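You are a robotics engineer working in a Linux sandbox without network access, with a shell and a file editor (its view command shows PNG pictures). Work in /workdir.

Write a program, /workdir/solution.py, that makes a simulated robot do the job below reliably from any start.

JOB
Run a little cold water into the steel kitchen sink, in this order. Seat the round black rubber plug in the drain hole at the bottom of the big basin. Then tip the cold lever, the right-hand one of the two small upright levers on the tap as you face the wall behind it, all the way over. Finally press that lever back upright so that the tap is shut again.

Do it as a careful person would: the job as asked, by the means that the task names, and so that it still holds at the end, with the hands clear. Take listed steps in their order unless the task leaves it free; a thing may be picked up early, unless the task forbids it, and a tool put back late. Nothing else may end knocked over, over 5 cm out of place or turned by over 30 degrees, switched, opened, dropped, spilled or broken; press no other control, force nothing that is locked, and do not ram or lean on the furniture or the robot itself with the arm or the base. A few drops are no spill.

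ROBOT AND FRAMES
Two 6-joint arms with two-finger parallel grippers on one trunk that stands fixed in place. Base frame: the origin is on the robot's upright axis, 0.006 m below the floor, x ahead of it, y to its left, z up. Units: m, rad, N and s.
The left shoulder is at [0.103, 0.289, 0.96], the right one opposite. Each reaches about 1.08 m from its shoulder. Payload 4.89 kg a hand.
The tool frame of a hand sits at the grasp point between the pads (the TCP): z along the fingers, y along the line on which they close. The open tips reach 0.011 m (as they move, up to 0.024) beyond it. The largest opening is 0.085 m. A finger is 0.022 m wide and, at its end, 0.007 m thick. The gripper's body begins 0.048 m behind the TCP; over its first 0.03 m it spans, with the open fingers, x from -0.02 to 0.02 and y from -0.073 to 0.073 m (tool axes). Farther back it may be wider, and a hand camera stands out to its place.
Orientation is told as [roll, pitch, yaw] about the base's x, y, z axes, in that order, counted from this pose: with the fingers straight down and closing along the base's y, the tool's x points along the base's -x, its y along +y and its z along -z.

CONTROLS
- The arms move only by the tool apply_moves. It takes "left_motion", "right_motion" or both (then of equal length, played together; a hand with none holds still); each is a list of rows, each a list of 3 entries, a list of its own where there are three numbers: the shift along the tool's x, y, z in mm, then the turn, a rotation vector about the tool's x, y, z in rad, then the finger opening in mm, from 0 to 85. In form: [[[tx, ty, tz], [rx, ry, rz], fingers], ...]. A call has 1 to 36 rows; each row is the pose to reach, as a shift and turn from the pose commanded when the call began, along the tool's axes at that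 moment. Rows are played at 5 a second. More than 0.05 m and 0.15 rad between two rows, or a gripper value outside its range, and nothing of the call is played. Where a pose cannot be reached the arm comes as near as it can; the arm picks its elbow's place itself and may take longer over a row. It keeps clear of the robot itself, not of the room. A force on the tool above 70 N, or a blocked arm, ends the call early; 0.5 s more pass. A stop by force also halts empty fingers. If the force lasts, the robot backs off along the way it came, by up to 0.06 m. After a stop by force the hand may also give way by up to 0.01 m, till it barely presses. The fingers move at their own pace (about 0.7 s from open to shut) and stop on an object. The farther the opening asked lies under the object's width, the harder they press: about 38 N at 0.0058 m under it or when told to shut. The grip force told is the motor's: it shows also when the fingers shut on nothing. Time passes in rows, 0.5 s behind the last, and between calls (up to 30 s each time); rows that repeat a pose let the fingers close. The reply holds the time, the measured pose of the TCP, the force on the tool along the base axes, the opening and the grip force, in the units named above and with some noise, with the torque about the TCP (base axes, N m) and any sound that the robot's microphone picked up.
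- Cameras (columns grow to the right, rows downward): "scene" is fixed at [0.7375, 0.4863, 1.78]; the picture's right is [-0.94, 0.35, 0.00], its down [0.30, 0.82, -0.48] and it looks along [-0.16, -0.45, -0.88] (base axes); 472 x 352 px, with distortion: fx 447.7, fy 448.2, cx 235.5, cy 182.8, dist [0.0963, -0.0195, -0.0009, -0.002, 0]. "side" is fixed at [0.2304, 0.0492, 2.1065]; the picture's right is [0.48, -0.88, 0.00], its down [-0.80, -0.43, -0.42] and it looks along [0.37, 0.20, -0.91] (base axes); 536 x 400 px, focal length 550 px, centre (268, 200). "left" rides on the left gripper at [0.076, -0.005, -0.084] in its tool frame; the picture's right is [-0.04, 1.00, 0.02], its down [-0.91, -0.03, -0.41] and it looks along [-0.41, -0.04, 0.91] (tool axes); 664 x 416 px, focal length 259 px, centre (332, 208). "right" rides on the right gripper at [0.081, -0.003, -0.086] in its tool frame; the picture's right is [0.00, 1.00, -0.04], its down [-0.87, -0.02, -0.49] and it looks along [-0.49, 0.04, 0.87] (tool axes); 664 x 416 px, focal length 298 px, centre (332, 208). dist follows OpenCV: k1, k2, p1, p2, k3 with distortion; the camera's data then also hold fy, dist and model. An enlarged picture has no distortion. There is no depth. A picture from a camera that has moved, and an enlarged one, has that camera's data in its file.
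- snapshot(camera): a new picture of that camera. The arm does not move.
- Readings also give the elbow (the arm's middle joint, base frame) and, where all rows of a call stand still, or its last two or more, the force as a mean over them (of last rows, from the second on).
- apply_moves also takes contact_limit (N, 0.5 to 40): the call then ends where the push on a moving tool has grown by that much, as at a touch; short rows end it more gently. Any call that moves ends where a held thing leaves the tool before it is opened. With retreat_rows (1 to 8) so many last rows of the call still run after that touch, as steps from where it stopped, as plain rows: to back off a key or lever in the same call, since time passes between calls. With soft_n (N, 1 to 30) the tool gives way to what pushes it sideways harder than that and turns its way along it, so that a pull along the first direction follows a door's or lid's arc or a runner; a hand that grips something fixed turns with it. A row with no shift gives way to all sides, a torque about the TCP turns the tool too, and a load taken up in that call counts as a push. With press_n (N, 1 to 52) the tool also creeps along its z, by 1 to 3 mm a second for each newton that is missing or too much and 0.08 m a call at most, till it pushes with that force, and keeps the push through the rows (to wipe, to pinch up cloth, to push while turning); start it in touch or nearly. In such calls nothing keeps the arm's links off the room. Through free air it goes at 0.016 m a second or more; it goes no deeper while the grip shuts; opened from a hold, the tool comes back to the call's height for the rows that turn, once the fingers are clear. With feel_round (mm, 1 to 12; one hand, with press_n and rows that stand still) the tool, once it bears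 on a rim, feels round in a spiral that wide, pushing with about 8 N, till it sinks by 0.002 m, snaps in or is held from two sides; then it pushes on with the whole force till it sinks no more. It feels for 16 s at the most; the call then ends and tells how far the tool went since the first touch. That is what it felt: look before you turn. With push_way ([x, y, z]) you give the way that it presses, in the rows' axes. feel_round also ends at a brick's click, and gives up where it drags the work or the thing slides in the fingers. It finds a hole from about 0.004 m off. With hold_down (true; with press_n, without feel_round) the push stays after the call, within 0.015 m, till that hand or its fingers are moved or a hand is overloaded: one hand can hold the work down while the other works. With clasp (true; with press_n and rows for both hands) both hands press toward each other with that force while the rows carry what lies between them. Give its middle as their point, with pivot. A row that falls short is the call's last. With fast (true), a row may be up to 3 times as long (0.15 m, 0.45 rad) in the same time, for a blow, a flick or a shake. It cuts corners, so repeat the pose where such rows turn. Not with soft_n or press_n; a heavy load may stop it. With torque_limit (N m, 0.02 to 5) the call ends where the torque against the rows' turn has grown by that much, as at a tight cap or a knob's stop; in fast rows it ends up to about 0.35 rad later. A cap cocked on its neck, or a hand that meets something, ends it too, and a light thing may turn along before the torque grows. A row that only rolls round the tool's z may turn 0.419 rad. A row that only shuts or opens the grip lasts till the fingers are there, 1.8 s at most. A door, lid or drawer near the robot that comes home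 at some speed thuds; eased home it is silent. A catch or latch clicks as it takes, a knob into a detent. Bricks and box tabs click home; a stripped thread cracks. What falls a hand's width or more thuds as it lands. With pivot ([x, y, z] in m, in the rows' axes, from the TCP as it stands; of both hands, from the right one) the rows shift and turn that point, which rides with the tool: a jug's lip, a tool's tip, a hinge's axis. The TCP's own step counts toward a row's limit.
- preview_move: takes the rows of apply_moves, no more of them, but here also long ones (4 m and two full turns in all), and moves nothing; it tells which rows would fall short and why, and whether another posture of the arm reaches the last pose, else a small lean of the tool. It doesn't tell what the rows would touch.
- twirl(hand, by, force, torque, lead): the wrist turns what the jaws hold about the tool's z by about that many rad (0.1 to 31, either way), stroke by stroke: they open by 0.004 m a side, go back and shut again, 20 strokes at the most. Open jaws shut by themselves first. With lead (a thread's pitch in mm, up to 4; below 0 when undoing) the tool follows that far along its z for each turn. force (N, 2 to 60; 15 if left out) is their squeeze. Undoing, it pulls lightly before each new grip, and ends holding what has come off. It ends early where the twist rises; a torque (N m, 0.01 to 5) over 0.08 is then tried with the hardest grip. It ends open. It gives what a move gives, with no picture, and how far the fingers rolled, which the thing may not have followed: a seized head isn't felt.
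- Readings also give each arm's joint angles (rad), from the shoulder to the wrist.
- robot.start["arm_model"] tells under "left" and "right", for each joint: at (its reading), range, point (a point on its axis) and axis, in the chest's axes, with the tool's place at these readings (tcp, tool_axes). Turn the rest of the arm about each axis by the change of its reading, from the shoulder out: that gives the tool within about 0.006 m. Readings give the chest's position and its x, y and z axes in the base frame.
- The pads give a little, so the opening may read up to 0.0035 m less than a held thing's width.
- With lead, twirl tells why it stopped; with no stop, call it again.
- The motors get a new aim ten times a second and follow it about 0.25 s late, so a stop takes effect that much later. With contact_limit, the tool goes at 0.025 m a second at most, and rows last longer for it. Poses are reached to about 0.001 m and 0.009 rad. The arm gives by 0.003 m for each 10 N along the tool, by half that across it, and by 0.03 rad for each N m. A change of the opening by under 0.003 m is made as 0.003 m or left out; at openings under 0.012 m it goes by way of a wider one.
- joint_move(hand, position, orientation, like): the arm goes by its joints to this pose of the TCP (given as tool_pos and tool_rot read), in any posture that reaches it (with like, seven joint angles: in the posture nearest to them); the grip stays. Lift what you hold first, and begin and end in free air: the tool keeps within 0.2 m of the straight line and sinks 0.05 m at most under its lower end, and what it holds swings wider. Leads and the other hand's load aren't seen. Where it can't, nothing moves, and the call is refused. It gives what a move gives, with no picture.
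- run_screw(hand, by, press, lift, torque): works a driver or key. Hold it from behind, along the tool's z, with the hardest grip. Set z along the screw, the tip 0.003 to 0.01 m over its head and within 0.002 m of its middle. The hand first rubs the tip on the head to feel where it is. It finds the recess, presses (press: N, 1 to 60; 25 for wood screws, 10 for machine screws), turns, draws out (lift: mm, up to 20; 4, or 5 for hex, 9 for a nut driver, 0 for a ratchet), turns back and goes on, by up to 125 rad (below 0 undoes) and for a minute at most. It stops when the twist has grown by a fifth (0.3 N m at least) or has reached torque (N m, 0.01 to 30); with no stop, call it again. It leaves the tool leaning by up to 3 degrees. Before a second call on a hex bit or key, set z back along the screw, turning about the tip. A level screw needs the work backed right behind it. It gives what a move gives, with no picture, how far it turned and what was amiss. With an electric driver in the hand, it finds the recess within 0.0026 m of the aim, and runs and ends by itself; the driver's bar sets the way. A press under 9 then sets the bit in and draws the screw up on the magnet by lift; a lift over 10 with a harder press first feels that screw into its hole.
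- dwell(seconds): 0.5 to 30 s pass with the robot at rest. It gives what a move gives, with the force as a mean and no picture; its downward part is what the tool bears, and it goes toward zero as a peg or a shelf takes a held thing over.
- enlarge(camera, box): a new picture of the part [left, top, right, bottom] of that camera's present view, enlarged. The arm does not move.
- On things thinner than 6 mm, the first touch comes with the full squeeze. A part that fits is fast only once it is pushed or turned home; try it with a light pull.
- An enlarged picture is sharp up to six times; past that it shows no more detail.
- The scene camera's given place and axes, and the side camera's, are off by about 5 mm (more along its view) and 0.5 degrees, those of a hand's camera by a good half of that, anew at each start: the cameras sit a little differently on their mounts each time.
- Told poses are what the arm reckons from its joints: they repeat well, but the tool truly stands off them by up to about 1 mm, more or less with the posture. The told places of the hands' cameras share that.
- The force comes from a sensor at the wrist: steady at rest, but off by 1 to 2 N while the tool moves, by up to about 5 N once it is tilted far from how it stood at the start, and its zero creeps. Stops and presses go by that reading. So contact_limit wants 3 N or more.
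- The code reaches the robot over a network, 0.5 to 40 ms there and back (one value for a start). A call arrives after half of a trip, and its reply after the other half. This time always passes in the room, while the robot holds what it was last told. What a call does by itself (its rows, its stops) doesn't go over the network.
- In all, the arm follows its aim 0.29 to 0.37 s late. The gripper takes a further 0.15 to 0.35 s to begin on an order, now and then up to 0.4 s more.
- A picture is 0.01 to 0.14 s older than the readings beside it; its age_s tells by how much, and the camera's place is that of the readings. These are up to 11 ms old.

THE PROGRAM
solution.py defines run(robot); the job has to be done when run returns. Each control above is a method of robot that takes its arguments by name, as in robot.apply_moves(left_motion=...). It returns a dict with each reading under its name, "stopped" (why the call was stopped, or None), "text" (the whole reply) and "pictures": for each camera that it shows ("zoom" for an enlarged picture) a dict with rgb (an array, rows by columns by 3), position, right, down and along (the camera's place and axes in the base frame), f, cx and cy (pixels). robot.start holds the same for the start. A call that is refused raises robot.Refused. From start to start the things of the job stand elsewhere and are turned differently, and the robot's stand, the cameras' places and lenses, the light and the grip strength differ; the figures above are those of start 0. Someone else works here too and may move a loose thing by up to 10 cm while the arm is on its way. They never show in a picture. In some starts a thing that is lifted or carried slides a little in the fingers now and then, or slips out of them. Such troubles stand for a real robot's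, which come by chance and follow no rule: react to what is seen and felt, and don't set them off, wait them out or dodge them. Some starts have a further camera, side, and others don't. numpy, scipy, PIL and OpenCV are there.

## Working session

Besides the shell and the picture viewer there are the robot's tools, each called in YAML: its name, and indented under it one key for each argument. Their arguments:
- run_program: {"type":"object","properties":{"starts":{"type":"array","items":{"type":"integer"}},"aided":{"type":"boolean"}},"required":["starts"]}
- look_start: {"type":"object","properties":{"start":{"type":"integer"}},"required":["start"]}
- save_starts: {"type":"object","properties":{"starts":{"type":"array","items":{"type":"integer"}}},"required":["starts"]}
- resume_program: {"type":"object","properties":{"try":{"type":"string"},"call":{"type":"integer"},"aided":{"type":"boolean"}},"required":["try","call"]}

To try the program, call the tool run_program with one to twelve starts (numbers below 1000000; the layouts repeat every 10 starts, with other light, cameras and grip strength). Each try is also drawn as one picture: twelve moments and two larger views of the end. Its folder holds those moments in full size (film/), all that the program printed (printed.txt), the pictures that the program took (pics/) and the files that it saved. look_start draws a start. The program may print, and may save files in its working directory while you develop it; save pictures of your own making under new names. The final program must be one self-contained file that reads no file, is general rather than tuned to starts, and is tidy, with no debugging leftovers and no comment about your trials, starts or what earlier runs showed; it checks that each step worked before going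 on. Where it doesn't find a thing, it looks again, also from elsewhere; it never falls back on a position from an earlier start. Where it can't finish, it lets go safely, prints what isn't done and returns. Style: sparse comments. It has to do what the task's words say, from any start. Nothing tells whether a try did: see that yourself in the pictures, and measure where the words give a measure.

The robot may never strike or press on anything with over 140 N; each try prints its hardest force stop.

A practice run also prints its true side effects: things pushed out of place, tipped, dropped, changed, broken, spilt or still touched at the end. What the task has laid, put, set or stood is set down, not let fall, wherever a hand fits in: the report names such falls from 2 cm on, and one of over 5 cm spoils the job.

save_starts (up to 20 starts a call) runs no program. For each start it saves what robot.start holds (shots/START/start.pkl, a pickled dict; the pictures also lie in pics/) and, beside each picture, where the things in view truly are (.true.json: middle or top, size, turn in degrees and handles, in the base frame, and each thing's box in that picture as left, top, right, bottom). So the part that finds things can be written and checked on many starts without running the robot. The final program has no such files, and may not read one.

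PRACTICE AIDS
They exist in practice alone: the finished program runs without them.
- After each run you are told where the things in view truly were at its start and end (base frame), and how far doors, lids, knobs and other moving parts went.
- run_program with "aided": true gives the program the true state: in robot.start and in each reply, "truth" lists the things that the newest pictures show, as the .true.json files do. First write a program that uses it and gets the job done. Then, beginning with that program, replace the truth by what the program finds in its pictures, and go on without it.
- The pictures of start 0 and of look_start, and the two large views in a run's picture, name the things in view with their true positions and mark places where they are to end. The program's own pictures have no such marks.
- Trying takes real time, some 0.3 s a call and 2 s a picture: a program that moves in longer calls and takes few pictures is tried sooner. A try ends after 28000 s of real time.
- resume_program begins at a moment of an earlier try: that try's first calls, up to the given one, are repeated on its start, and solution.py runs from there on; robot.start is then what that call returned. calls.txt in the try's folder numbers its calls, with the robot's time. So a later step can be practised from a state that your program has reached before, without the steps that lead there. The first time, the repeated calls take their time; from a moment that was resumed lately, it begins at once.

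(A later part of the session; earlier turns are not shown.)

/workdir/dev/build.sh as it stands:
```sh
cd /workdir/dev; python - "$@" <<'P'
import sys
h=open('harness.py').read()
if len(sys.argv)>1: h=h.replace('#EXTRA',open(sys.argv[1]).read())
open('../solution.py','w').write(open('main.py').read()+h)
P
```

run_program:
  starts: [300,301,302,303,304,305,306,307,308,309]

```text
start 300: the program ran to its end; ended at 73 s after 51 calls; force stops 0; side effects: none; picture: runs/027_start300/film.png
truly, at the start (base frame, m): sink plug middle [0.582, 0.343, 0.898], turned 160.0 degrees; kitchen plug hole top [0.677, 0.099, 0.75], turned -85.0 degrees; cold tap lever middle [0.895, 0.239, 0.961], turned to 0.0 degrees (shut 0.0, open 75.0); back plate knob middle [0.385, 0.599, 0.863], turned to 0.0 degrees (shut 0.0, open 210.0); kitchen tap spout middle [0.856, 0.225, 1.13], turned to 0.0 degrees (shut -35.0, open 20.0)
truly, at the end (base frame, m): sink plug middle [0.677, 0.1, 0.763], turned 159.0 degrees; kitchen plug hole top [0.677, 0.099, 0.75], turned -85.0 degrees; cold tap lever middle [0.895, 0.239, 0.961], turned to -0.0 degrees (shut 0.0, open 75.0); kitchen tap spout middle [0.856, 0.225, 1.13], turned to -0.0 degrees (shut -35.0, open 20.0); hot tap lever middle [0.889, 0.304, 0.961], turned to 0.0 degrees (shut 0.0, open 75.0); microwave door middle [0.716, -0.373, 1.303], turned to 0.0 degrees (shut 0.0, open 96.0); sponge middle [0.95, 0.066, 0.928]; dish brush middle [0.935, -0.044, 1.032], turned -86.0 degrees; dish cloth middle [0.967, 0.269, 0.914], its own corners [[0.888, 0.347, 0.906], [0.918, 0.175, 0.904], [1.026, 0.186, 0.921], [1.008, 0.365, 0.922]], 55% lying open
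truly, parts that move: cold tap lever turns from 0 (shut) to 75 (open) degrees: 0 at the start, 0 to 75 on the way, -0 at the end; back plate knob turns from 0 (shut) to 210 (open) degrees: 0 at the start, 0 to 0 on the way, 0 at the end; kitchen tap spout turns from -35 (shut) to 20 (open) degrees: 0 at the start, 0 to 0 on the way, -0 at the end; microwave door turns from 0 (shut) to 96 (open) degrees: 0 at the start, 0 to 0 on the way, 0 at the end; hot tap lever turns from 0 (shut) to 75 (open) degrees: 0 at the start, 0 to 0 on the way, 0 at the end; sink cupboard door turns from 0 (shut) to 105 (open) degrees: 0 at the start, 0 to 0 on the way, 0 at the end; front plate knob turns from 0 (shut) to 210 (open) degrees: 0 at the start, 0 to 0 on the way, 0 at the end

start 301: the program ran to its end; ended at 95 s after 70 calls; force stops 0; side effects: none; picture: runs/027_start301/film.png
truly, at the start (base frame, m): sink plug middle [0.588, 0.175, 0.889], turned -80.0 degrees; kitchen plug hole top [0.625, -0.095, 0.742], turned -97.0 degrees; cold tap lever middle [0.867, -0.002, 0.952], turned to 0.0 degrees (shut 0.0, open 75.0); kitchen tap spout middle [0.826, -0.007, 1.122], turned to 0.0 degrees (shut -35.0, open 20.0); back plate knob middle [0.44, 0.453, 0.854], turned to 0.0 degrees (shut 0.0, open 210.0); microwave door middle [0.568, -0.565, 1.295], turned to 0.0 degrees (shut 0.0, open 96.0); hot tap lever middle [0.874, 0.063, 0.952], turned to 0.0 degrees (shut 0.0, open 75.0); front plate knob middle [0.449, 0.532, 0.855], turned to 0.0 degrees (shut 0.0, open 210.0)
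truly, at the end (base frame, m): sink plug middle [0.626, -0.097, 0.754], turned -79.0 degrees; kitchen plug hole top [0.625, -0.095, 0.742], turned -97.0 degrees; cold tap lever middle [0.867, -0.002, 0.952], turned to -0.0 degrees (shut 0.0, open 75.0); kitchen tap spout middle [0.826, -0.007, 1.122], turned to 0.0 degrees (shut -35.0, open 20.0); hot tap lever middle [0.874, 0.063, 0.952], turned to 0.0 degrees (shut 0.0, open 75.0); microwave door middle [0.568, -0.565, 1.295], turned to 0.0 degrees (shut 0.0, open 96.0); sponge middle [0.886, -0.182, 0.919]; dish cloth middle [0.944, 0.013, 0.905], its own corners [[0.882, 0.105, 0.898], [0.876, -0.069, 0.895], [0.985, -0.08, 0.913], [1.003, 0.099, 0.914]], 55% lying open; dish brush middle [0.889, -0.296, 1.023], turned -65.0 degrees
truly, parts that move: cold tap lever turns from 0 (shut) to 75 (open) degrees: 0 at the start, 0 to 75 on the way, -0 at the end; kitchen tap spout turns from -35 (shut) to 20 (open) degrees: 0 at the start, 0 to 0 on the way, 0 at the end; back plate knob turns from 0 (shut) to 210 (open) degrees: 0 at the start, 0 to 0 on the way, 0 at the end; microwave door turns from 0 (shut) to 96 (open) degrees: 0 at the start, 0 to 0 on the way, 0 at the end; hot tap lever turns from 0 (shut) to 75 (open) degrees: 0 at the start, 0 to 0 on the way, 0 at the end; front plate knob turns from 0 (shut) to 210 (open) degrees: 0 at the start, 0 to 0 on the way, 0 at the end; sink cupboard door turns from 0 (shut) to 105 (open) degrees: 0 at the start, 0 to 0 on the way, 0 at the end

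start 302: the program ran to its end; ended at 76 s after 51 calls; force stops 0; side effects: none; picture: runs/027_start302/film.png
truly, at the start (base frame, m): sink plug middle [0.569, 0.1, 0.893], turned -164.0 degrees; kitchen plug hole top [0.615, -0.162, 0.746], turned -96.0 degrees; cold tap lever middle [0.856, -0.065, 0.956], turned to 0.0 degrees (shut 0.0, open 75.0); kitchen tap spout middle [0.815, -0.071, 1.126], turned to 0.0 degrees (shut -35.0, open 20.0); dish brush middle [0.88, -0.359, 1.027], turned -71.0 degrees; back plate knob middle [0.421, 0.383, 0.858], turned to 0.0 degrees (shut 0.0, open 210.0)
truly, at the end (base frame, m): sink plug middle [0.613, -0.162, 0.758], turned -164.0 degrees; kitchen plug hole top [0.615, -0.162, 0.746], turned -96.0 degrees; cold tap lever middle [0.856, -0.065, 0.956], turned to -0.0 degrees (shut 0.0, open 75.0); kitchen tap spout middle [0.815, -0.071, 1.126], turned to -0.0 degrees (shut -35.0, open 20.0); hot tap lever middle [0.862, 0.0, 0.956], turned to 0.0 degrees (shut 0.0, open 75.0); sponge middle [0.878, -0.245, 0.923]; dish cloth middle [0.933, -0.048, 0.909], its own corners [[0.869, 0.043, 0.902], [0.867, -0.132, 0.899], [0.975, -0.141, 0.917], [0.99, 0.038, 0.918]], 55% lying open; dish brush middle [0.88, -0.359, 1.027], turned -71.0 degrees
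truly, parts that move: cold tap lever turns from 0 (shut) to 75 (open) degrees: 0 at the start, 0 to 75 on the way, -0 at the end; kitchen tap spout turns from -35 (shut) to 20 (open) degrees: 0 at the start, 0 to 0 on the way, -0 at the end; back plate knob turns from 0 (shut) to 210 (open) degrees: 0 at the start, 0 to 0 on the way, 0 at the end; hot tap lever turns from 0 (shut) to 75 (open) degrees: 0 at the start, 0 to 0 on the way, 0 at the end; sink cupboard door turns from 0 (shut) to 105 (open) degrees: 0 at the start, 0 to 0 on the way, 0 at the end; front plate knob turns from 0 (shut) to 210 (open) degrees: 0 at the start, 0 to 0 on the way, 0 at the end

start 303: the program ran to its end; ended at 72 s after 51 calls; force stops 0; side effects: none; picture: runs/027_start303/film.png
truly, at the start (base frame, m): sink plug middle [0.668, 0.182, 0.908], turned -94.0 degrees; kitchen plug hole top [0.585, -0.072, 0.76], turned -94.0 degrees; cold tap lever middle [0.823, 0.032, 0.971], turned to 0.0 degrees (shut 0.0, open 75.0); dish brush middle [0.779, -0.227, 1.042], turned -81.0 degrees; kitchen tap spout middle [0.782, 0.024, 1.14], turned to 0.0 degrees (shut -35.0, open 20.0); back plate knob middle [0.376, 0.467, 0.873], turned to 0.0 degrees (shut 0.0, open 210.0)
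truly, at the end (base frame, m): sink plug middle [0.587, -0.072, 0.773], turned -95.0 degrees; kitchen plug hole top [0.585, -0.072, 0.76], turned -94.0 degrees; cold tap lever middle [0.823, 0.032, 0.971], turned to -0.0 degrees (shut 0.0, open 75.0); kitchen tap spout middle [0.782, 0.024, 1.14], turned to 0.0 degrees (shut -35.0, open 20.0); hot tap lever middle [0.827, 0.097, 0.971], turned to 0.0 degrees (shut 0.0, open 75.0); dish brush middle [0.779, -0.227, 1.042], turned -81.0 degrees; sponge middle [0.85, -0.148, 0.938]; dish cloth middle [0.899, 0.05, 0.924], its own corners [[0.833, 0.139, 0.916], [0.836, -0.035, 0.914], [0.944, -0.041, 0.931], [0.955, 0.139, 0.932]], 55% lying open
truly, parts that move: cold tap lever turns from 0 (shut) to 75 (open) degrees: 0 at the start, 0 to 75 on the way, -0 at the end; kitchen tap spout turns from -35 (shut) to 20 (open) degrees: 0 at the start, 0 to 0 on the way, 0 at the end; back plate knob turns from 0 (shut) to 210 (open) degrees: 0 at the start, 0 to 0 on the way, 0 at the end; hot tap lever turns from 0 (shut) to 75 (open) degrees: 0 at the start, 0 to 0 on the way, 0 at the end; sink cupboard door turns from 0 (shut) to 105 (open) degrees: 0 at the start, 0 to 0 on the way, 0 at the end

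start 304: the program ran to its end; ended at 75 s after 51 calls; force stops 0; side effects: none; picture: runs/027_start304/film.png
truly, at the start (base frame, m): sink plug middle [0.691, 0.248, 0.889], turned 54.0 degrees; kitchen plug hole top [0.608, -0.007, 0.742], turned -94.0 degrees; cold tap lever middle [0.845, 0.096, 0.952], turned to 0.0 degrees (shut 0.0, open 75.0); dish brush middle [0.809, -0.184, 1.023], turned -133.0 degrees; kitchen tap spout middle [0.805, 0.089, 1.122], turned to 0.0 degrees (shut -35.0, open 20.0); hot tap lever middle [0.85, 0.161, 0.952], turned to 0.0 degrees (shut 0.0, open 75.0); microwave door middle [0.571, -0.479, 1.295], turned to 0.0 degrees (shut 0.0, open 96.0)
truly, at the end (base frame, m): sink plug middle [0.608, -0.007, 0.754], turned 54.0 degrees; kitchen plug hole top [0.608, -0.007, 0.742], turned -94.0 degrees; cold tap lever middle [0.845, 0.096, 0.952], turned to -0.0 degrees (shut 0.0, open 75.0); kitchen tap spout middle [0.805, 0.089, 1.122], turned to 0.0 degrees (shut -35.0, open 20.0); hot tap lever middle [0.85, 0.161, 0.952], turned to 0.0 degrees (shut 0.0, open 75.0); microwave door middle [0.571, -0.479, 1.295], turned to 0.0 degrees (shut 0.0, open 96.0); dish brush middle [0.809, -0.184, 1.023], turned -133.0 degrees; sponge middle [0.872, -0.083, 0.919]; dish cloth middle [0.922, 0.115, 0.905], its own corners [[0.856, 0.204, 0.898], [0.858, 0.03, 0.895], [0.967, 0.023, 0.913], [0.977, 0.203, 0.914]], 55% lying open
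truly, parts that move: cold tap lever turns from 0 (shut) to 75 (open) degrees: 0 at the start, 0 to 75 on the way, -0 at the end; kitchen tap spout turns from -35 (shut) to 20 (open) degrees: 0 at the start, 0 to 0 on the way, 0 at the end; hot tap lever turns from 0 (shut) to 75 (open) degrees: 0 at the start, 0 to 0 on the way, 0 at the end; microwave door turns from 0 (shut) to 96 (open) degrees: 0 at the start, 0 to 0 on the way, 0 at the end; sink cupboard door turns from 0 (shut) to 105 (open) degrees: 0 at the start, 0 to 0 on the way, 0 at the end

start 305: the program ran to its end; ended at 72 s after 51 calls; force stops 0; side effects: none; picture: runs/027_start305/film.png
truly, at the start (base frame, m): sink plug middle [0.704, 0.167, 0.89], turned 94.0 degrees; kitchen plug hole top [0.614, -0.088, 0.743], turned -90.0 degrees; cold tap lever middle [0.844, 0.03, 0.953], turned to 0.0 degrees (shut 0.0, open 75.0); kitchen tap spout middle [0.804, 0.02, 1.123], turned to 0.0 degrees (shut -35.0, open 20.0); dish brush middle [0.86, -0.261, 1.024], turned -93.0 degrees; microwave door middle [0.609, -0.562, 1.296], turned to 0.0 degrees (shut 0.0, open 96.0); back plate knob middle [0.371, 0.436, 0.855], turned to 0.0 degrees (shut 0.0, open 210.0); hot tap lever middle [0.845, 0.095, 0.953], turned to 0.0 degrees (shut 0.0, open 75.0); sponge middle [0.883, -0.147, 0.92]; front plate knob middle [0.371, 0.515, 0.856], turned to 0.0 degrees (shut 0.0, open 210.0)
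truly, at the end (base frame, m): sink plug middle [0.614, -0.088, 0.755], turned 94.0 degrees; kitchen plug hole top [0.614, -0.088, 0.743], turned -90.0 degrees; cold tap lever middle [0.844, 0.03, 0.953], turned to -0.0 degrees (shut 0.0, open 75.0); kitchen tap spout middle [0.804, 0.02, 1.123], turned to 0.0 degrees (shut -35.0, open 20.0); hot tap lever middle [0.845, 0.095, 0.953], turned to 0.0 degrees (shut 0.0, open 75.0); microwave door middle [0.609, -0.562, 1.296], turned to 0.0 degrees (shut 0.0, open 96.0); sponge middle [0.883, -0.147, 0.92]; dish cloth middle [0.919, 0.054, 0.906], its own corners [[0.847, 0.138, 0.899], [0.861, -0.036, 0.896], [0.97, -0.035, 0.914], [0.969, 0.145, 0.915]], 55% lying open; dish brush middle [0.86, -0.261, 1.024], turned -93.0 degrees
truly, parts that move: cold tap lever turns from 0 (shut) to 75 (open) degrees: 0 at the start, 0 to 75 on the way, -0 at the end; kitchen tap spout turns from -35 (shut) to 20 (open) degrees: 0 at the start, 0 to 0 on the way, 0 at the end; microwave door turns from 0 (shut) to 96 (open) degrees: 0 at the start, 0 to 0 on the way, 0 at the end; back plate knob turns from 0 (shut) to 210 (open) degrees: 0 at the start, 0 to 0 on the way, 0 at the end; hot tap lever turns from 0 (shut) to 75 (open) degrees: 0 at the start, 0 to 0 on the way, 0 at the end; front plate knob turns from 0 (shut) to 210 (open) degrees: 0 at the start, 0 to 0 on the way, 0 at the end; sink cupboard door turns from 0 (shut) to 105 (open) degrees: 0 at the start, 0 to 0 on the way, 0 at the end

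start 306: the program ran to its end; ended at 73 s after 51 calls; force stops 0; side effects: none; picture: runs/027_start306/film.png
truly, at the start (base frame, m): sink plug middle [0.676, 0.481, 0.901], turned 167.0 degrees; kitchen plug hole top [0.659, 0.216, 0.753], turned -83.0 degrees; cold tap lever middle [0.873, 0.363, 0.964], turned to 0.0 degrees (shut 0.0, open 75.0); back plate knob middle [0.353, 0.707, 0.866], turned to 0.0 degrees (shut 0.0, open 210.0); microwave door middle [0.713, -0.254, 1.306], turned to 0.0 degrees (shut 0.0, open 96.0); kitchen tap spout middle [0.835, 0.348, 1.133], turned to 0.0 degrees (shut -35.0, open 20.0); front plate knob middle [0.343, 0.785, 0.867], turned to 0.0 degrees (shut 0.0, open 210.0)
truly, at the end (base frame, m): sink plug middle [0.66, 0.216, 0.766], turned 167.0 degrees; kitchen plug hole top [0.659, 0.216, 0.753], turned -83.0 degrees; cold tap lever middle [0.873, 0.363, 0.964], turned to -0.0 degrees (shut 0.0, open 75.0); kitchen tap spout middle [0.835, 0.348, 1.133], turned to 0.0 degrees (shut -35.0, open 20.0); hot tap lever middle [0.865, 0.427, 0.964], turned to 0.0 degrees (shut 0.0, open 75.0); microwave door middle [0.713, -0.254, 1.306], turned to 0.0 degrees (shut 0.0, open 96.0); sponge middle [0.934, 0.191, 0.931]; dish cloth middle [0.945, 0.395, 0.917], its own corners [[0.863, 0.47, 0.909], [0.898, 0.299, 0.907], [1.006, 0.314, 0.924], [0.982, 0.492, 0.925]], 55% lying open; dish brush middle [0.994, 0.115, 1.035], turned -95.0 degrees
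truly, parts that move: cold tap lever turns from 0 (shut) to 75 (open) degrees: 0 at the start, 0 to 75 on the way, -0 at the end; back plate knob turns from 0 (shut) to 210 (open) degrees: 0 at the start, 0 to 0 on the way, 0 at the end; microwave door turns from 0 (shut) to 96 (open) degrees: 0 at the start, 0 to 0 on the way, 0 at the end; kitchen tap spout turns from -35 (shut) to 20 (open) degrees: 0 at the start, 0 to 0 on the way, 0 at the end; front plate knob turns from 0 (shut) to 210 (open) degrees: 0 at the start, 0 to 0 on the way, 0 at the end; hot tap lever turns from 0 (shut) to 75 (open) degrees: 0 at the start, 0 to 0 on the way, 0 at the end; sink cupboard door turns from 0 (shut) to 105 (open) degrees: 0 at the start, 0 to 0 on the way, 0 at the end

start 307: the program ran to its end; ended at 73 s after 51 calls; force stops 0; side effects: none; picture: runs/027_start307/film.png
truly, at the start (base frame, m): sink plug middle [0.917, 0.54, 0.901], turned -83.0 degrees; kitchen plug hole top [0.857, 0.28, 0.754], turned -92.0 degrees; cold tap lever middle [1.091, 0.391, 0.964], turned to 0.0 degrees (shut 0.0, open 75.0); microwave door middle [0.837, -0.193, 1.307], turned to 0.0 degrees (shut 0.0, open 96.0); back plate knob middle [0.631, 0.813, 0.866], turned to 0.0 degrees (shut 0.0, open 210.0)
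truly, at the end (base frame, m): sink plug middle [0.859, 0.282, 0.766], turned -83.0 degrees; kitchen plug hole top [0.857, 0.28, 0.754], turned -92.0 degrees; cold tap lever middle [1.091, 0.391, 0.964], turned to -0.0 degrees (shut 0.0, open 75.0); kitchen tap spout middle [1.051, 0.383, 1.134], turned to 0.0 degrees (shut -35.0, open 20.0); hot tap lever middle [1.094, 0.456, 0.964], turned to 0.0 degrees (shut 0.0, open 75.0); sponge middle [1.124, 0.212, 0.931]; dish brush middle [1.1, 0.107, 1.035], turned -86.0 degrees; dish cloth middle [1.167, 0.412, 0.917], its own corners [[1.098, 0.499, 0.91], [1.106, 0.325, 0.907], [1.215, 0.322, 0.925], [1.22, 0.502, 0.925]], 55% lying open; microwave door middle [0.837, -0.193, 1.307], turned to 0.0 degrees (shut 0.0, open 96.0)
truly, parts that move: cold tap lever turns from 0 (shut) to 75 (open) degrees: 0 at the start, 0 to 75 on the way, -0 at the end; microwave door turns from 0 (shut) to 96 (open) degrees: 0 at the start, 0 to 0 on the way, 0 at the end; back plate knob turns from 0 (shut) to 210 (open) degrees: 0 at the start, 0 to 0 on the way, 0 at the end; kitchen tap spout turns from -35 (shut) to 20 (open) degrees: 0 at the start, 0 to 0 on the way, 0 at the end; hot tap lever turns from 0 (shut) to 75 (open) degrees: 0 at the start, 0 to 0 on the way, 0 at the end; sink cupboard door turns from 0 (shut) to 105 (open) degrees: 0 at the start, 0 to 0 on the way, 0 at the end

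start 308: the program ran to its end; ended at 75 s after 51 calls; force stops 0; side effects: none; picture: runs/027_start308/film.png
truly, at the start (base frame, m): sink plug middle [0.785, 0.111, 0.895], turned -73.0 degrees; kitchen plug hole top [0.75, -0.134, 0.747], turned -97.0 degrees; cold tap lever middle [0.992, -0.042, 0.957], turned to 0.0 degrees (shut 0.0, open 75.0); back plate knob middle [0.569, 0.415, 0.86], turned to 0.0 degrees (shut 0.0, open 210.0); kitchen tap spout middle [0.952, -0.048, 1.127], turned to 0.0 degrees (shut -35.0, open 20.0); front plate knob middle [0.578, 0.494, 0.861], turned to 0.0 degrees (shut 0.0, open 210.0)
truly, at the end (base frame, m): sink plug middle [0.751, -0.133, 0.76], turned -73.0 degrees; kitchen plug hole top [0.75, -0.134, 0.747], turned -97.0 degrees; cold tap lever middle [0.992, -0.042, 0.957], turned to -0.0 degrees (shut 0.0, open 75.0); kitchen tap spout middle [0.952, -0.048, 1.127], turned to -0.0 degrees (shut -35.0, open 20.0); hot tap lever middle [1.0, 0.022, 0.957], turned to 0.0 degrees (shut 0.0, open 75.0); microwave door middle [0.691, -0.603, 1.3], turned to 0.0 degrees (shut 0.0, open 96.0); sponge middle [1.011, -0.223, 0.925]; dish cloth middle [1.07, -0.028, 0.911], its own corners [[1.008, 0.064, 0.903], [1.002, -0.11, 0.901], [1.11, -0.122, 0.918], [1.13, 0.057, 0.919]], 55% lying open; dish brush middle [1.019, -0.329, 1.029], turned -98.0 degrees
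truly, parts that move: cold tap lever turns from 0 (shut) to 75 (open) degrees: 0 at the start, 0 to 75 on the way, -0 at the end; back plate knob turns from 0 (shut) to 210 (open) degrees: 0 at the start, 0 to 0 on the way, 0 at the end; kitchen tap spout turns from -35 (shut) to 20 (open) degrees: 0 at the start, 0 to 0 on the way, -0 at the end; front plate knob turns from 0 (shut) to 210 (open) degrees: 0 at the start, 0 to 0 on the way, 0 at the end; hot tap lever turns from 0 (shut) to 75 (open) degrees: 0 at the start, 0 to 0 on the way, 0 at the end; sink cupboard door turns from 0 (shut) to 105 (open) degrees: 0 at the start, 0 to 0 on the way, 0 at the end; microwave door turns from 0 (shut) to 96 (open) degrees: 0 at the start, 0 to 0 on the way, 0 at the end

start 309: the program ran to its end; ended at 75 s after 51 calls; force stops 0; side effects: none; picture: runs/027_start309/film.png
truly, at the start (base frame, m): sink plug middle [0.55, 0.229, 0.893], turned -81.0 degrees; kitchen plug hole top [0.615, -0.038, 0.745], turned -93.0 degrees; cold tap lever middle [0.85, 0.072, 0.955], turned to 0.0 degrees (shut 0.0, open 75.0); kitchen tap spout middle [0.81, 0.064, 1.125], turned to 0.0 degrees (shut -35.0, open 20.0); hot tap lever middle [0.853, 0.137, 0.955], turned to 0.0 degrees (shut 0.0, open 75.0); back plate knob middle [0.393, 0.496, 0.857], turned to 0.0 degrees (shut 0.0, open 210.0); dish cloth middle [0.926, 0.092, 0.908], its own corners [[0.857, 0.18, 0.901], [0.864, 0.006, 0.898], [0.973, 0.002, 0.916], [0.979, 0.182, 0.917]], 55% lying open; dish brush middle [0.853, -0.217, 1.026], turned -97.0 degrees
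truly, at the end (base frame, m): sink plug middle [0.615, -0.038, 0.757], turned -81.0 degrees; kitchen plug hole top [0.615, -0.038, 0.745], turned -93.0 degrees; cold tap lever middle [0.85, 0.072, 0.955], turned to -0.0 degrees (shut 0.0, open 75.0); kitchen tap spout middle [0.81, 0.064, 1.125], turned to 0.0 degrees (shut -35.0, open 20.0); hot tap lever middle [0.853, 0.137, 0.955], turned to 0.0 degrees (shut 0.0, open 75.0); microwave door middle [0.592, -0.51, 1.298], turned to 0.0 degrees (shut 0.0, open 96.0); sponge middle [0.882, -0.107, 0.922]; dish cloth middle [0.926, 0.092, 0.908], its own corners [[0.857, 0.18, 0.901], [0.864, 0.006, 0.898], [0.973, 0.002, 0.916], [0.979, 0.182, 0.917]], 55% lying open; dish brush middle [0.853, -0.217, 1.026], turned -97.0 degrees
truly, parts that move: cold tap lever turns from 0 (shut) to 75 (open) degrees: 0 at the start, 0 to 75 on the way, -0 at the end; kitchen tap spout turns from -35 (shut) to 20 (open) degrees: 0 at the start, 0 to 0 on the way, 0 at the end; hot tap lever turns from 0 (shut) to 75 (open) degrees: 0 at the start, 0 to 0 on the way, 0 at the end; back plate knob turns from 0 (shut) to 210 (open) degrees: 0 at the start, 0 to 0 on the way, 0 at the end; sink cupboard door turns from 0 (shut) to 105 (open) degrees: 0 at the start, 0 to 0 on the way, 0 at the end; front plate knob turns from 0 (shut) to 210 (open) degrees: 0 at the start, 0 to 0 on the way, 0 at the end; microwave door turns from 0 (shut) to 96 (open) degrees: 0 at the start, 0 to 0 on the way, 0 at the end
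```

View /workdir/runs/027_start307/film.png

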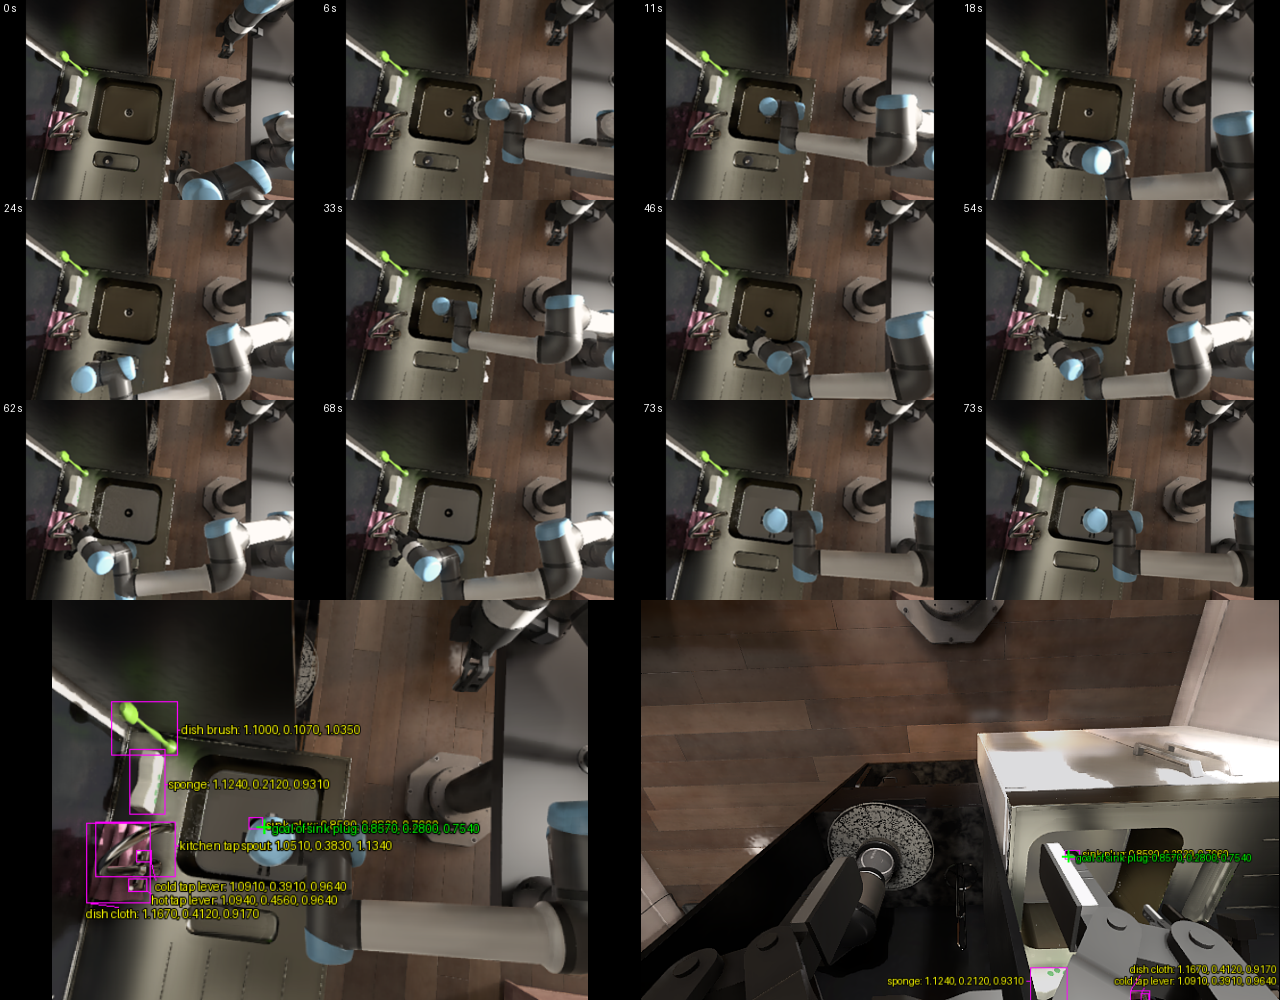

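```bash
cd /workdir && cat runs/027_start30*/printed.txt; cat runs/027_start301/calls.txt | cut -c1-160; ls runs/027_start301/pics runs/027_start307/pics
```

```text
1 3.1 s apply_moves
2 5.1 s apply_moves
3 5.2 s snapshot
4 5.3 s preview_move
5 7.2 s apply_moves
6 7.2 s enlarge
7 7.3 s preview_move
8 9.8 s apply_moves
9 9.8 s enlarge
10 10.0 s preview_move
11 12.6 s apply_moves
12 12.6 s enlarge
13 12.8 s preview_move
14 15.0 s apply_moves
15 15.0 s enlarge
16 17.5 s apply_moves
17 17.5 s preview_move
18 19.5 s apply_moves
19 19.6 s enlarge
20 19.7 s preview_move
21 21.6 s apply_moves
22 21.6 s snapshot
23 22.0 s enlarge
24 22.2 s preview_move
25 22.2 s preview_move
26 23.9 s apply_moves
27 24.0 s enlarge
28 24.2 s preview_move
29 25.2 s apply_moves
30 25.2 s enlarge
31 28.5 s apply_moves
32 29.9 s apply_moves
33 34.4 s apply_moves
34 39.6 s apply_moves
35 41.3 s apply_moves
36 42.4 s apply_moves
37 42.4 s enlarge
38 44.2 s apply_moves
39 44.3 s preview_move
40 45.7 s apply_moves
41 45.8 s snapshot
42 46.1 s enlarge
43 46.3 s preview_move
44 46.4 s preview_move
45 48.4 s apply_moves
46 48.4 s enlarge
47 48.6 s preview_move
48 49.7 s apply_moves
49 49.7 s enlarge
50 52.9 s apply_moves
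51 54.4 s apply_moves
52 55.4 s apply_moves
53 60.6 s apply_moves
54 62.5 s apply_moves
55 63.5 s apply_moves
56 63.5 s enlarge
57 68.7 s apply_moves
58 69.9 s apply_moves
59 70.0 s enlarge
60 70.9 s apply_moves
61 73.2 s apply_moves
62 76.9 s apply_moves
63 80.3 s apply_moves
64 84.5 s apply_moves
65 87.7 s apply_moves
66 88.8 s apply_moves
67 90.3 s apply_moves
68 90.3 s enlarge
69 95.3 s apply_moves
70 95.3 s enlarge
runs/027_start301/pics:
000_left.json
000_left.png
000_right.json
000_right.png
000_scene.json
000_scene.png
000_side.json
000_side.png
004_left.json
004_left.png
007_zoom.json
007_zoom.png
010_zoom.json
010_zoom.png
014_zoom.json
014_zoom.png
017_zoom.json
017_zoom.png
022_zoom.json
022_zoom.png
025_left.json
025_left.png
026_zoom.json
026_zoom.png
030_zoom.json
030_zoom.png
034_zoom.json
034_zoom.png
043_zoom.json
043_zoom.png
048_left.json
048_left.png
049_zoom.json
049_zoom.png
053_zoom.json
053_zoom.png
056_zoom.json
056_zoom.png
065_zoom.json
065_zoom.png
069_zoom.json
069_zoom.png
081_zoom.json
081_zoom.png
084_zoom.json
084_zoom.png

runs/027_start307/pics:
000_left.json
000_left.png
000_right.json
000_right.png
000_scene.json
000_scene.png
000_side.json
000_side.png
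003_left.json
003_left.png
007_zoom.json
007_zoom.png
010_zoom.json
010_zoom.png
014_zoom.json
014_zoom.png
017_zoom.json
017_zoom.png
022_zoom.json
022_zoom.png
025_left.json
025_left.png
026_zoom.json
026_zoom.png
030_zoom.json
030_zoom.png
034_zoom.json
034_zoom.png
043_zoom.json
043_zoom.png
047_zoom.json
047_zoom.png
059_zoom.json
059_zoom.png
062_zoom.json
062_zoom.png
```

```bash
cd /workdir && python - <<'E'
import cv2,numpy as np
L=['301/pics/043','301/pics/065','301/pics/084','307/pics/043','307/pics/062','307/pics/014']
ims=[]
for l in L:
    im=cv2.imread(f'runs/027_start{l}_zoom.png')[::-1,::-1][:,112:552].copy()
    im=(255*(im/255.)**.6).astype(np.uint8)
    cv2.putText(im,l,(3,14),0,.5,(0,255,255));ims.append(im)
cv2.imwrite('dev/s.png',np.vstack([np.hstack(ims[:3]),np.hstack(ims[3:])]))
E
```

```text
(no output)
```

View /workdir/dev/s.png

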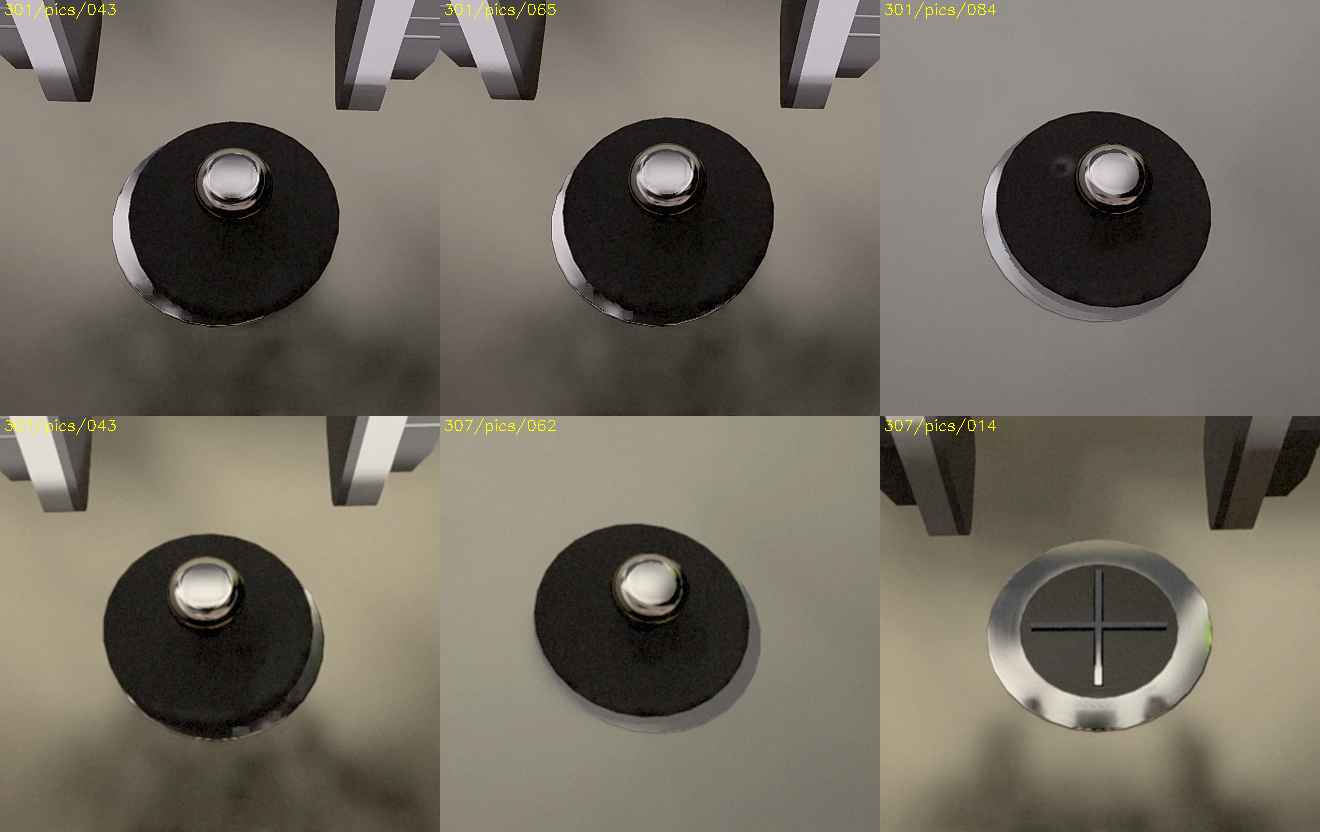

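```bash
cd /workdir && cat dev/harness.py; sh dev/build.sh
```

```text
import pickle as _pk, traceback as _tb
_LOG = open('log.txt', 'w'); _KEEP = []; _T = {}; _J = []
np.set_printoptions(suppress=True, precision=4, linewidth=200)
def _log(*a): print(*a, file=_LOG, flush=True)
class _Rec:
    def __init__(s, r):
        s.r, s.start, s.Refused = r, r.start, r.Refused
        for t in r.start.get('truth') or []: _T[t['name']] = t
    def __getattr__(s, name):
        def call(**kw):
            rep = getattr(s.r, name)(**kw)
            for t in rep.get('truth') or []: _T[t['name']] = t
            who = [f.name for f in _tb.extract_stack() if f.name in vars(Job) and f.name not in ('move', 'travel', 'look', 'reaches')]
            who = who[-1] if who else '-'
            j = _J[0]
            if name == 'apply_moves':
                sd = 'left' if 'left_motion' in kw else 'right'
                p = j.sink.from_base(np.array(rep[sd + '_tool_pos']), DOWN)[0] if j.sink else 0
                extra = [l[:170] for l in rep['text'].split('\n') if not l.startswith(('left_', 'right_', 'left joint', 'right joint', 'chest', 'time', 'stopped'))]
                _log(' ', rep['time_s'], who, sd[0], p, 'F', rep[sd + '_contact_force'], rep[sd + '_opening'], (rep['stopped'] or '')[:75], extra or '')
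            elif name == 'preview_move':
                if 'fall short' in rep['text']: _log('  PREVIEW', who, rep['text'][:150])
            else:
                _KEEP.append(dict(tag=who, pic=list(rep['pictures'].values())[0], pos=j.left.place, axes=j.left.axes, T=dict(_T), state=j.sink.state.copy() if j.sink else None))
            return rep
        return call
def _wrap(cls, name, show):
    f = getattr(cls, name)
    def g(*a, **k):
        r = f(*a, **k); show(a, r); return r
    setattr(cls, name, g)
_search = search; _S = [0]
def search(*a):
    _S[0] = _search(*a); return _S[0]
def _sight(a, r):
    s = a[0]; e = ''
    if 'cold tap lever' in _T and 'kitchen plug hole' in _T:
        e = 'holeerr', (1000 * (s.state[:3] - _T['kitchen plug hole']['top'])).round(1), 'taperr', (1000 * (s.to_base(TAP, DOWN)[0] - _T['cold tap lever']['pivot'])).round(1)
    _log('SIGHT', len(_KEEP) - 1, r, (1000 * _S[0][0]).round(1), round(_S[0][1], 2), *e)
def _plug(a, r):
    e = ''
    if 'sink plug' in _T:
        t = _T['sink plug']; e = 'knoberr', (1000 * (_J[0].sink.to_base(r[0] + KNOB_HEIGHT * r[1], DOWN)[0] - t['handles'][0])).round(1), 'tilt', t['tilt']
    _log('PLUG', len(_KEEP) - 1, r[0], r[1].round(2), round(r[2], 2), *e)
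_wrap(Job, '__init__', lambda a, r: _J.append(a[0]))
_wrap(Sink, 'sight', _sight); _wrap(View, 'fit_plug', _plug)
for _n in ('pick_plug', 'place_plug', 'plug_is_seated', 'seen_lever_angle', 'push_lever'):
    _wrap(Job, _n, lambda a, r, n=_n: _log('STEP', n, r, _T.get('cold tap lever', {}).get('now') if n == 'seen_lever_angle' else (_S[0], (np.array(_T['sink plug']['centre']) - _T['kitchen plug hole']['top']) if _T else '') if n == 'plug_is_seated' else ''))
_wrap(Job, 'best_grasp', lambda a, r: _log('STEP grasp', r and (r[1][:, 2].round(2), r[1][:, 0].round(2), round(a[0].room(r), 3))))
_fo = fit_overturned
def fit_overturned(v, g):
    r = _fo(v, g); e = ''
    if _T:
        t = _T['sink plug']; f = lambda p: _J[0].sink.from_base(np.array(p), DOWN)[0]; ax = unit(f(t['handles'][0]) - f(t['centre']))
        e = 'true', f(t['centre']) - .0085 * ax, round(np.degrees(np.arctan2(ax[1], ax[0]))), t['tilt']
    _log('OVER', len(_KEEP) - 1, g, r[0], r[1].round(2), round(r[2], 2), *e); return r
#EXTRA
_run = run
def run(robot):
    try: _run(_Rec(robot))
    finally:
        _log('END', _J[0].to_do, _J[0].sink.state if _J[0].sink else None); _pk.dump(_KEEP, open('keep.pkl', 'wb'))
```

run_program:
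  starts: [301,307]
  aided: true

```text
start 301: the program ran to its end; ended at 73 s after 51 calls; force stops 0; side effects: none; picture: runs/028_start301/film.png
truly, at the start (base frame, m): sink plug middle [0.588, 0.175, 0.889], turned -80.0 degrees; kitchen plug hole top [0.625, -0.095, 0.742], turned -97.0 degrees; cold tap lever middle [0.867, -0.002, 0.952], turned to 0.0 degrees (shut 0.0, open 75.0); kitchen tap spout middle [0.826, -0.007, 1.122], turned to 0.0 degrees (shut -35.0, open 20.0); back plate knob middle [0.44, 0.453, 0.854], turned to 0.0 degrees (shut 0.0, open 210.0); microwave door middle [0.568, -0.565, 1.295], turned to 0.0 degrees (shut 0.0, open 96.0); hot tap lever middle [0.874, 0.063, 0.952], turned to 0.0 degrees (shut 0.0, open 75.0); front plate knob middle [0.449, 0.532, 0.855], turned to 0.0 degrees (shut 0.0, open 210.0)
truly, at the end (base frame, m): sink plug middle [0.625, -0.097, 0.754], turned -79.0 degrees; kitchen plug hole top [0.625, -0.095, 0.742], turned -97.0 degrees; cold tap lever middle [0.867, -0.002, 0.952], turned to -0.0 degrees (shut 0.0, open 75.0); kitchen tap spout middle [0.826, -0.007, 1.122], turned to 0.0 degrees (shut -35.0, open 20.0); hot tap lever middle [0.874, 0.063, 0.952], turned to 0.0 degrees (shut 0.0, open 75.0); microwave door middle [0.568, -0.565, 1.295], turned to 0.0 degrees (shut 0.0, open 96.0); sponge middle [0.886, -0.182, 0.919]; dish cloth middle [0.944, 0.013, 0.905], its own corners [[0.882, 0.105, 0.898], [0.876, -0.069, 0.895], [0.985, -0.08, 0.913], [1.003, 0.099, 0.914]], 55% lying open; dish brush middle [0.889, -0.296, 1.023], turned -65.0 degrees
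truly, parts that move: cold tap lever turns from 0 (shut) to 75 (open) degrees: 0 at the start, 0 to 75 on the way, -0 at the end; kitchen tap spout turns from -35 (shut) to 20 (open) degrees: 0 at the start, 0 to 0 on the way, 0 at the end; back plate knob turns from 0 (shut) to 210 (open) degrees: 0 at the start, 0 to 0 on the way, 0 at the end; microwave door turns from 0 (shut) to 96 (open) degrees: 0 at the start, 0 to 0 on the way, 0 at the end; hot tap lever turns from 0 (shut) to 75 (open) degrees: 0 at the start, 0 to 0 on the way, 0 at the end; front plate knob turns from 0 (shut) to 210 (open) degrees: 0 at the start, 0 to 0 on the way, 0 at the end; sink cupboard door turns from 0 (shut) to 105 (open) degrees: 0 at the start, 0 to 0 on the way, 0 at the end

start 307: the program ran to its end; ended at 89 s after 68 calls; force stops 0; side effects: none; picture: runs/028_start307/film.png
truly, at the start (base frame, m): sink plug middle [0.917, 0.54, 0.901], turned -83.0 degrees; kitchen plug hole top [0.857, 0.28, 0.754], turned -92.0 degrees; cold tap lever middle [1.091, 0.391, 0.964], turned to 0.0 degrees (shut 0.0, open 75.0); microwave door middle [0.837, -0.193, 1.307], turned to 0.0 degrees (shut 0.0, open 96.0); back plate knob middle [0.631, 0.813, 0.866], turned to 0.0 degrees (shut 0.0, open 210.0)
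truly, at the end (base frame, m): sink plug middle [0.858, 0.28, 0.766], turned -82.0 degrees; kitchen plug hole top [0.857, 0.28, 0.754], turned -92.0 degrees; cold tap lever middle [1.091, 0.391, 0.964], turned to -0.0 degrees (shut 0.0, open 75.0); kitchen tap spout middle [1.051, 0.383, 1.134], turned to 0.0 degrees (shut -35.0, open 20.0); hot tap lever middle [1.094, 0.456, 0.964], turned to 0.0 degrees (shut 0.0, open 75.0); sponge middle [1.124, 0.212, 0.931]; dish cloth middle [1.167, 0.412, 0.917], its own corners [[1.098, 0.499, 0.91], [1.106, 0.325, 0.907], [1.215, 0.322, 0.925], [1.22, 0.502, 0.925]], 55% lying open; dish brush middle [1.1, 0.107, 1.035], turned -86.0 degrees; microwave door middle [0.837, -0.193, 1.307], turned to 0.0 degrees (shut 0.0, open 96.0)
truly, parts that move: cold tap lever turns from 0 (shut) to 75 (open) degrees: 0 at the start, 0 to 75 on the way, -0 at the end; microwave door turns from 0 (shut) to 96 (open) degrees: 0 at the start, 0 to 0 on the way, 0 at the end; back plate knob turns from 0 (shut) to 210 (open) degrees: 0 at the start, 0 to 0 on the way, 0 at the end; kitchen tap spout turns from -35 (shut) to 20 (open) degrees: 0 at the start, 0 to 0 on the way, 0 at the end; hot tap lever turns from 0 (shut) to 75 (open) degrees: 0 at the start, 0 to 0 on the way, 0 at the end; sink cupboard door turns from 0 (shut) to 105 (open) degrees: 0 at the start, 0 to 0 on the way, 0 at the end
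```

```bash
cd /workdir && for s in 301 307; do grep -E "SIGHT|PLUG|pick_plug|place_plug|seated" runs/028_start$s/log.txt | cut -c1-230; echo; done
```

```text
SIGHT 0 True [  7.  -22.1   2. ] 0.45 holeerr [ -0.7 -18.3  11.4] taperr [ -2.  -16.2  11.9]
SIGHT 0 True [-25.7  19.5 -11.7] 0.49 holeerr [ -1.4 -17.2  11.3] taperr [-10.8  -0.7  11.8]
SIGHT 1 True [-5.  20.1 -3.8] 0.63 holeerr [ 3.1  4.  -5.1] taperr [-8.7 24.3 -4.6]
SIGHT 2 True [ 1.4 -1.4  1.9] 0.67 holeerr [ 0.7  1.  -3.5] taperr [-10.5  20.5  -3. ]
SIGHT 3 True [-1.6  0.1 -0.8] 0.68 holeerr [ 0.5  0.7 -0.8] taperr [-10.2  19.2  -0.3]
SIGHT 4 True [-0.1  0.2  0.1] 0.75 holeerr [ 0.4  0.6 -0.4] taperr [-10.2  18.9   0.1]
SIGHT 5 True [  2.7 -17.1   4.8] 0.32 holeerr [ 0.4  0.5 -1. ] taperr [ 0.8 -0.7 -0.5]
PLUG 7 [-0.0691  0.2638  0.1341] [ 0.02 -0.01  1.  ] 0.65 knoberr [ 0.3  0.2 -0.9] tilt 0
  23.6 pick_plug l [-0.0688  0.263   0.2684] F [0.3, -0.2, 0.5] 0.0396  
PLUG 8 [-0.0695  0.2633  0.1346] [0.02 0.02 1.  ] 0.73 knoberr [-0.1  0.5 -0.4] tilt 0
  24.8 pick_plug l [-0.0689  0.264   0.209 ] F [0.2, -0.2, 0.9] 0.0396  
PLUG 9 [-0.0691  0.2635  0.1337] [ 0.02 -0.02  1.  ] 0.71 knoberr [ 0.2 -0.2 -1.3] tilt 0
  28.0 pick_plug l [-0.0685  0.2628  0.1675] F [0.4, 0.3, 0.8] 0.0396  
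  29.5 pick_plug l [-0.0685  0.2627  0.1676] F [-0.1, -0.1, 1.0] 0.0172  
STEP pick_plug True 
  34.0 place_plug l [ 0.0002 -0.0004  0.0486] F [0.3, 0.2, 0.3] 0.0172  
  39.3 place_plug l [ 0.0006 -0.0023  0.0319] F [1.4, -2.7, 0.6] 0.0168 stopped in row 23 (left hand): the force on the tool changed by as much as  
  40.6 place_plug l [ 0.     -0.0002  0.0312] F [0.4, 0.2, 0.5] 0.0403  
  41.6 place_plug l [ 0.0003 -0.0001  0.0911] F [0.0, 0.3, -0.2] 0.0403  
STEP place_plug True 
STEP plug_is_seated True ((array([-0.   , -0.002,  0.   ]), np.float64(0.8411342587515557)), array([ 0.   , -0.002,  0.012]))
SIGHT 11 True [0.9 0.6 0.1] 0.46 holeerr [ 0.5  0.7 -0.3] taperr [ 0.7 -0.1  0.2]
SIGHT 12 True [0.7 0.2 0.4] 0.45 holeerr [0.6 0.7 0. ] taperr [ 0.7 -0.1  0.5]
STEP plug_is_seated True ((array([-0.    , -0.0031,  0.    ]), np.float64(0.8399082828067987)), array([ 0.   , -0.002,  0.012]))

SIGHT 0 True [-1.4 -2.8 -0.9] 0.6 holeerr [ 5.1 -0.9 -1.5] taperr [ 4.2 -0.1 -1. ]
SIGHT 0 True [-1.3 -0.5 -0.7] 0.7 holeerr [ 5.2 -1.2 -2.2] taperr [ 3.5  1.1 -1.7]
SIGHT 1 True [ 0.1 -0.7  0.1] 0.71 holeerr [ 4.7 -1.4 -2.2] taperr [ 3.   0.7 -1.7]
SIGHT 2 True [-4.9 -2.8 -0.3] 0.69 holeerr [ 1.1  1.4 -2.3] taperr [-0.2  3.  -1.8]
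SIGHT 3 True [-1.8  0.  -0.9] 0.71 holeerr [0.7 1.1 0.8] taperr [0.2 1.4 1.3]
SIGHT 4 True [-0.7  0.2 -0. ] 0.79 holeerr [0.4 0.9 0.5] taperr [-0.1  1.1  1. ]
SIGHT 5 True [-0.2 -1.  -0.8] 0.46 holeerr [ 0.4  0.7 -0.3] taperr [0.1 0.6 0.2]
PLUG 7 [0.0484 0.2622 0.1352] [ 0.04 -0.01  1.  ] 0.78 knoberr [-0.2  0.5  0.9] tilt 0
  22.7 pick_plug l [0.0488 0.2623 0.2692] F [-0.1, 0.0, 0.2] 0.0396  
PLUG 8 [0.0491 0.2619 0.1345] [ 0.03 -0.01  1.  ] 0.79 knoberr [0.3 0.4 0.2] tilt 0
  24.1 pick_plug l [0.0494 0.2624 0.2088] F [0.2, 0.2, -0.1] 0.0396  
PLUG 9 [0.049  0.2618 0.1345] [0.02 0.01 1.  ] 0.78 knoberr [-0.   0.5  0.2] tilt 0
  27.3 pick_plug l [0.0494 0.2626 0.1685] F [0.1, 0.0, 0.4] 0.0396  
  28.8 pick_plug l [0.0494 0.2626 0.1686] F [-0.1, -0.2, 0.5] 0.0168  
STEP pick_plug True 
  30.5 place_plug l [0.0278 0.1784 0.1973] F [0.2, 0.2, 0.0] 0.0 stopped in row 6 (left hand): the held thing left the tool; the commanded p 
  31.9 place_plug l [0.0278 0.1783 0.1973] F [0.3, 0.3, 0.1] 0.04  
  33.0 place_plug l [0.0274 0.1782 0.2568] F [0.2, 0.3, -0.2] 0.04  
STEP place_plug False 
PLUG 11 [0.0456 0.2596 0.1349] [0.03 0.01 1.  ] 0.65 knoberr [-0.2  0.5  0.5] tilt 0
  38.4 pick_plug l [0.0461 0.2585 0.2697] F [0.0, 0.1, 0.5] 0.0396  
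PLUG 12 [0.0451 0.2597 0.1337] [0.04 0.03 1.  ] 0.78 knoberr [-0.5  1.1 -0.6] tilt 0
  39.7 pick_plug l [0.0459 0.2604 0.2081] F [0.1, -0.3, 0.5] 0.0396  
PLUG 13 [0.0452 0.2595 0.1348] [ 0.02 -0.01  1.  ] 0.77 knoberr [-0.7  0.1  0.5] tilt 0
  42.7 pick_plug l [0.0457 0.2594 0.1688] F [0.0, -0.2, 0.3] 0.0396  
  44.2 pick_plug l [0.0457 0.2594 0.1689] F [-0.4, -0.1, 0.5] 0.0175  
STEP pick_plug True 
  48.4 place_plug l [-0.0002 -0.0002  0.0481] F [0.0, 0.1, 0.0] 0.0175  
  53.7 place_plug l [ 0.0007 -0.0003  0.0314] F [-4.4, 1.2, 29.0] 0.0175  
  55.8 place_plug l [ 0.0006 -0.0003  0.0314] F [0.1, 0.0, 0.4] 0.04  
  56.9 place_plug l [-0.0005  0.0001  0.0761] F [0.0, 0.0, -0.1] 0.04  
STEP place_plug True 
STEP plug_is_seated True ((array([-0.0002, -0.0007,  0.    ]), np.float64(0.8201772352528497)), array([0.001, 0.   , 0.012]))
SIGHT 15 True [ 0.8 -0.7  1.6] 0.44 holeerr [0.4 0.7 0.3] taperr [0.4 0.2 0.8]
SIGHT 16 True [-0.3 -0.5  0.3] 0.44 holeerr [0.4 0.6 0.3] taperr [0.3 0.2 0.8]
STEP plug_is_seated True ((array([ 0.0009, -0.    ,  0.    ]), np.float64(0.8316332111231295)), array([0.001, 0.   , 0.012]))
```

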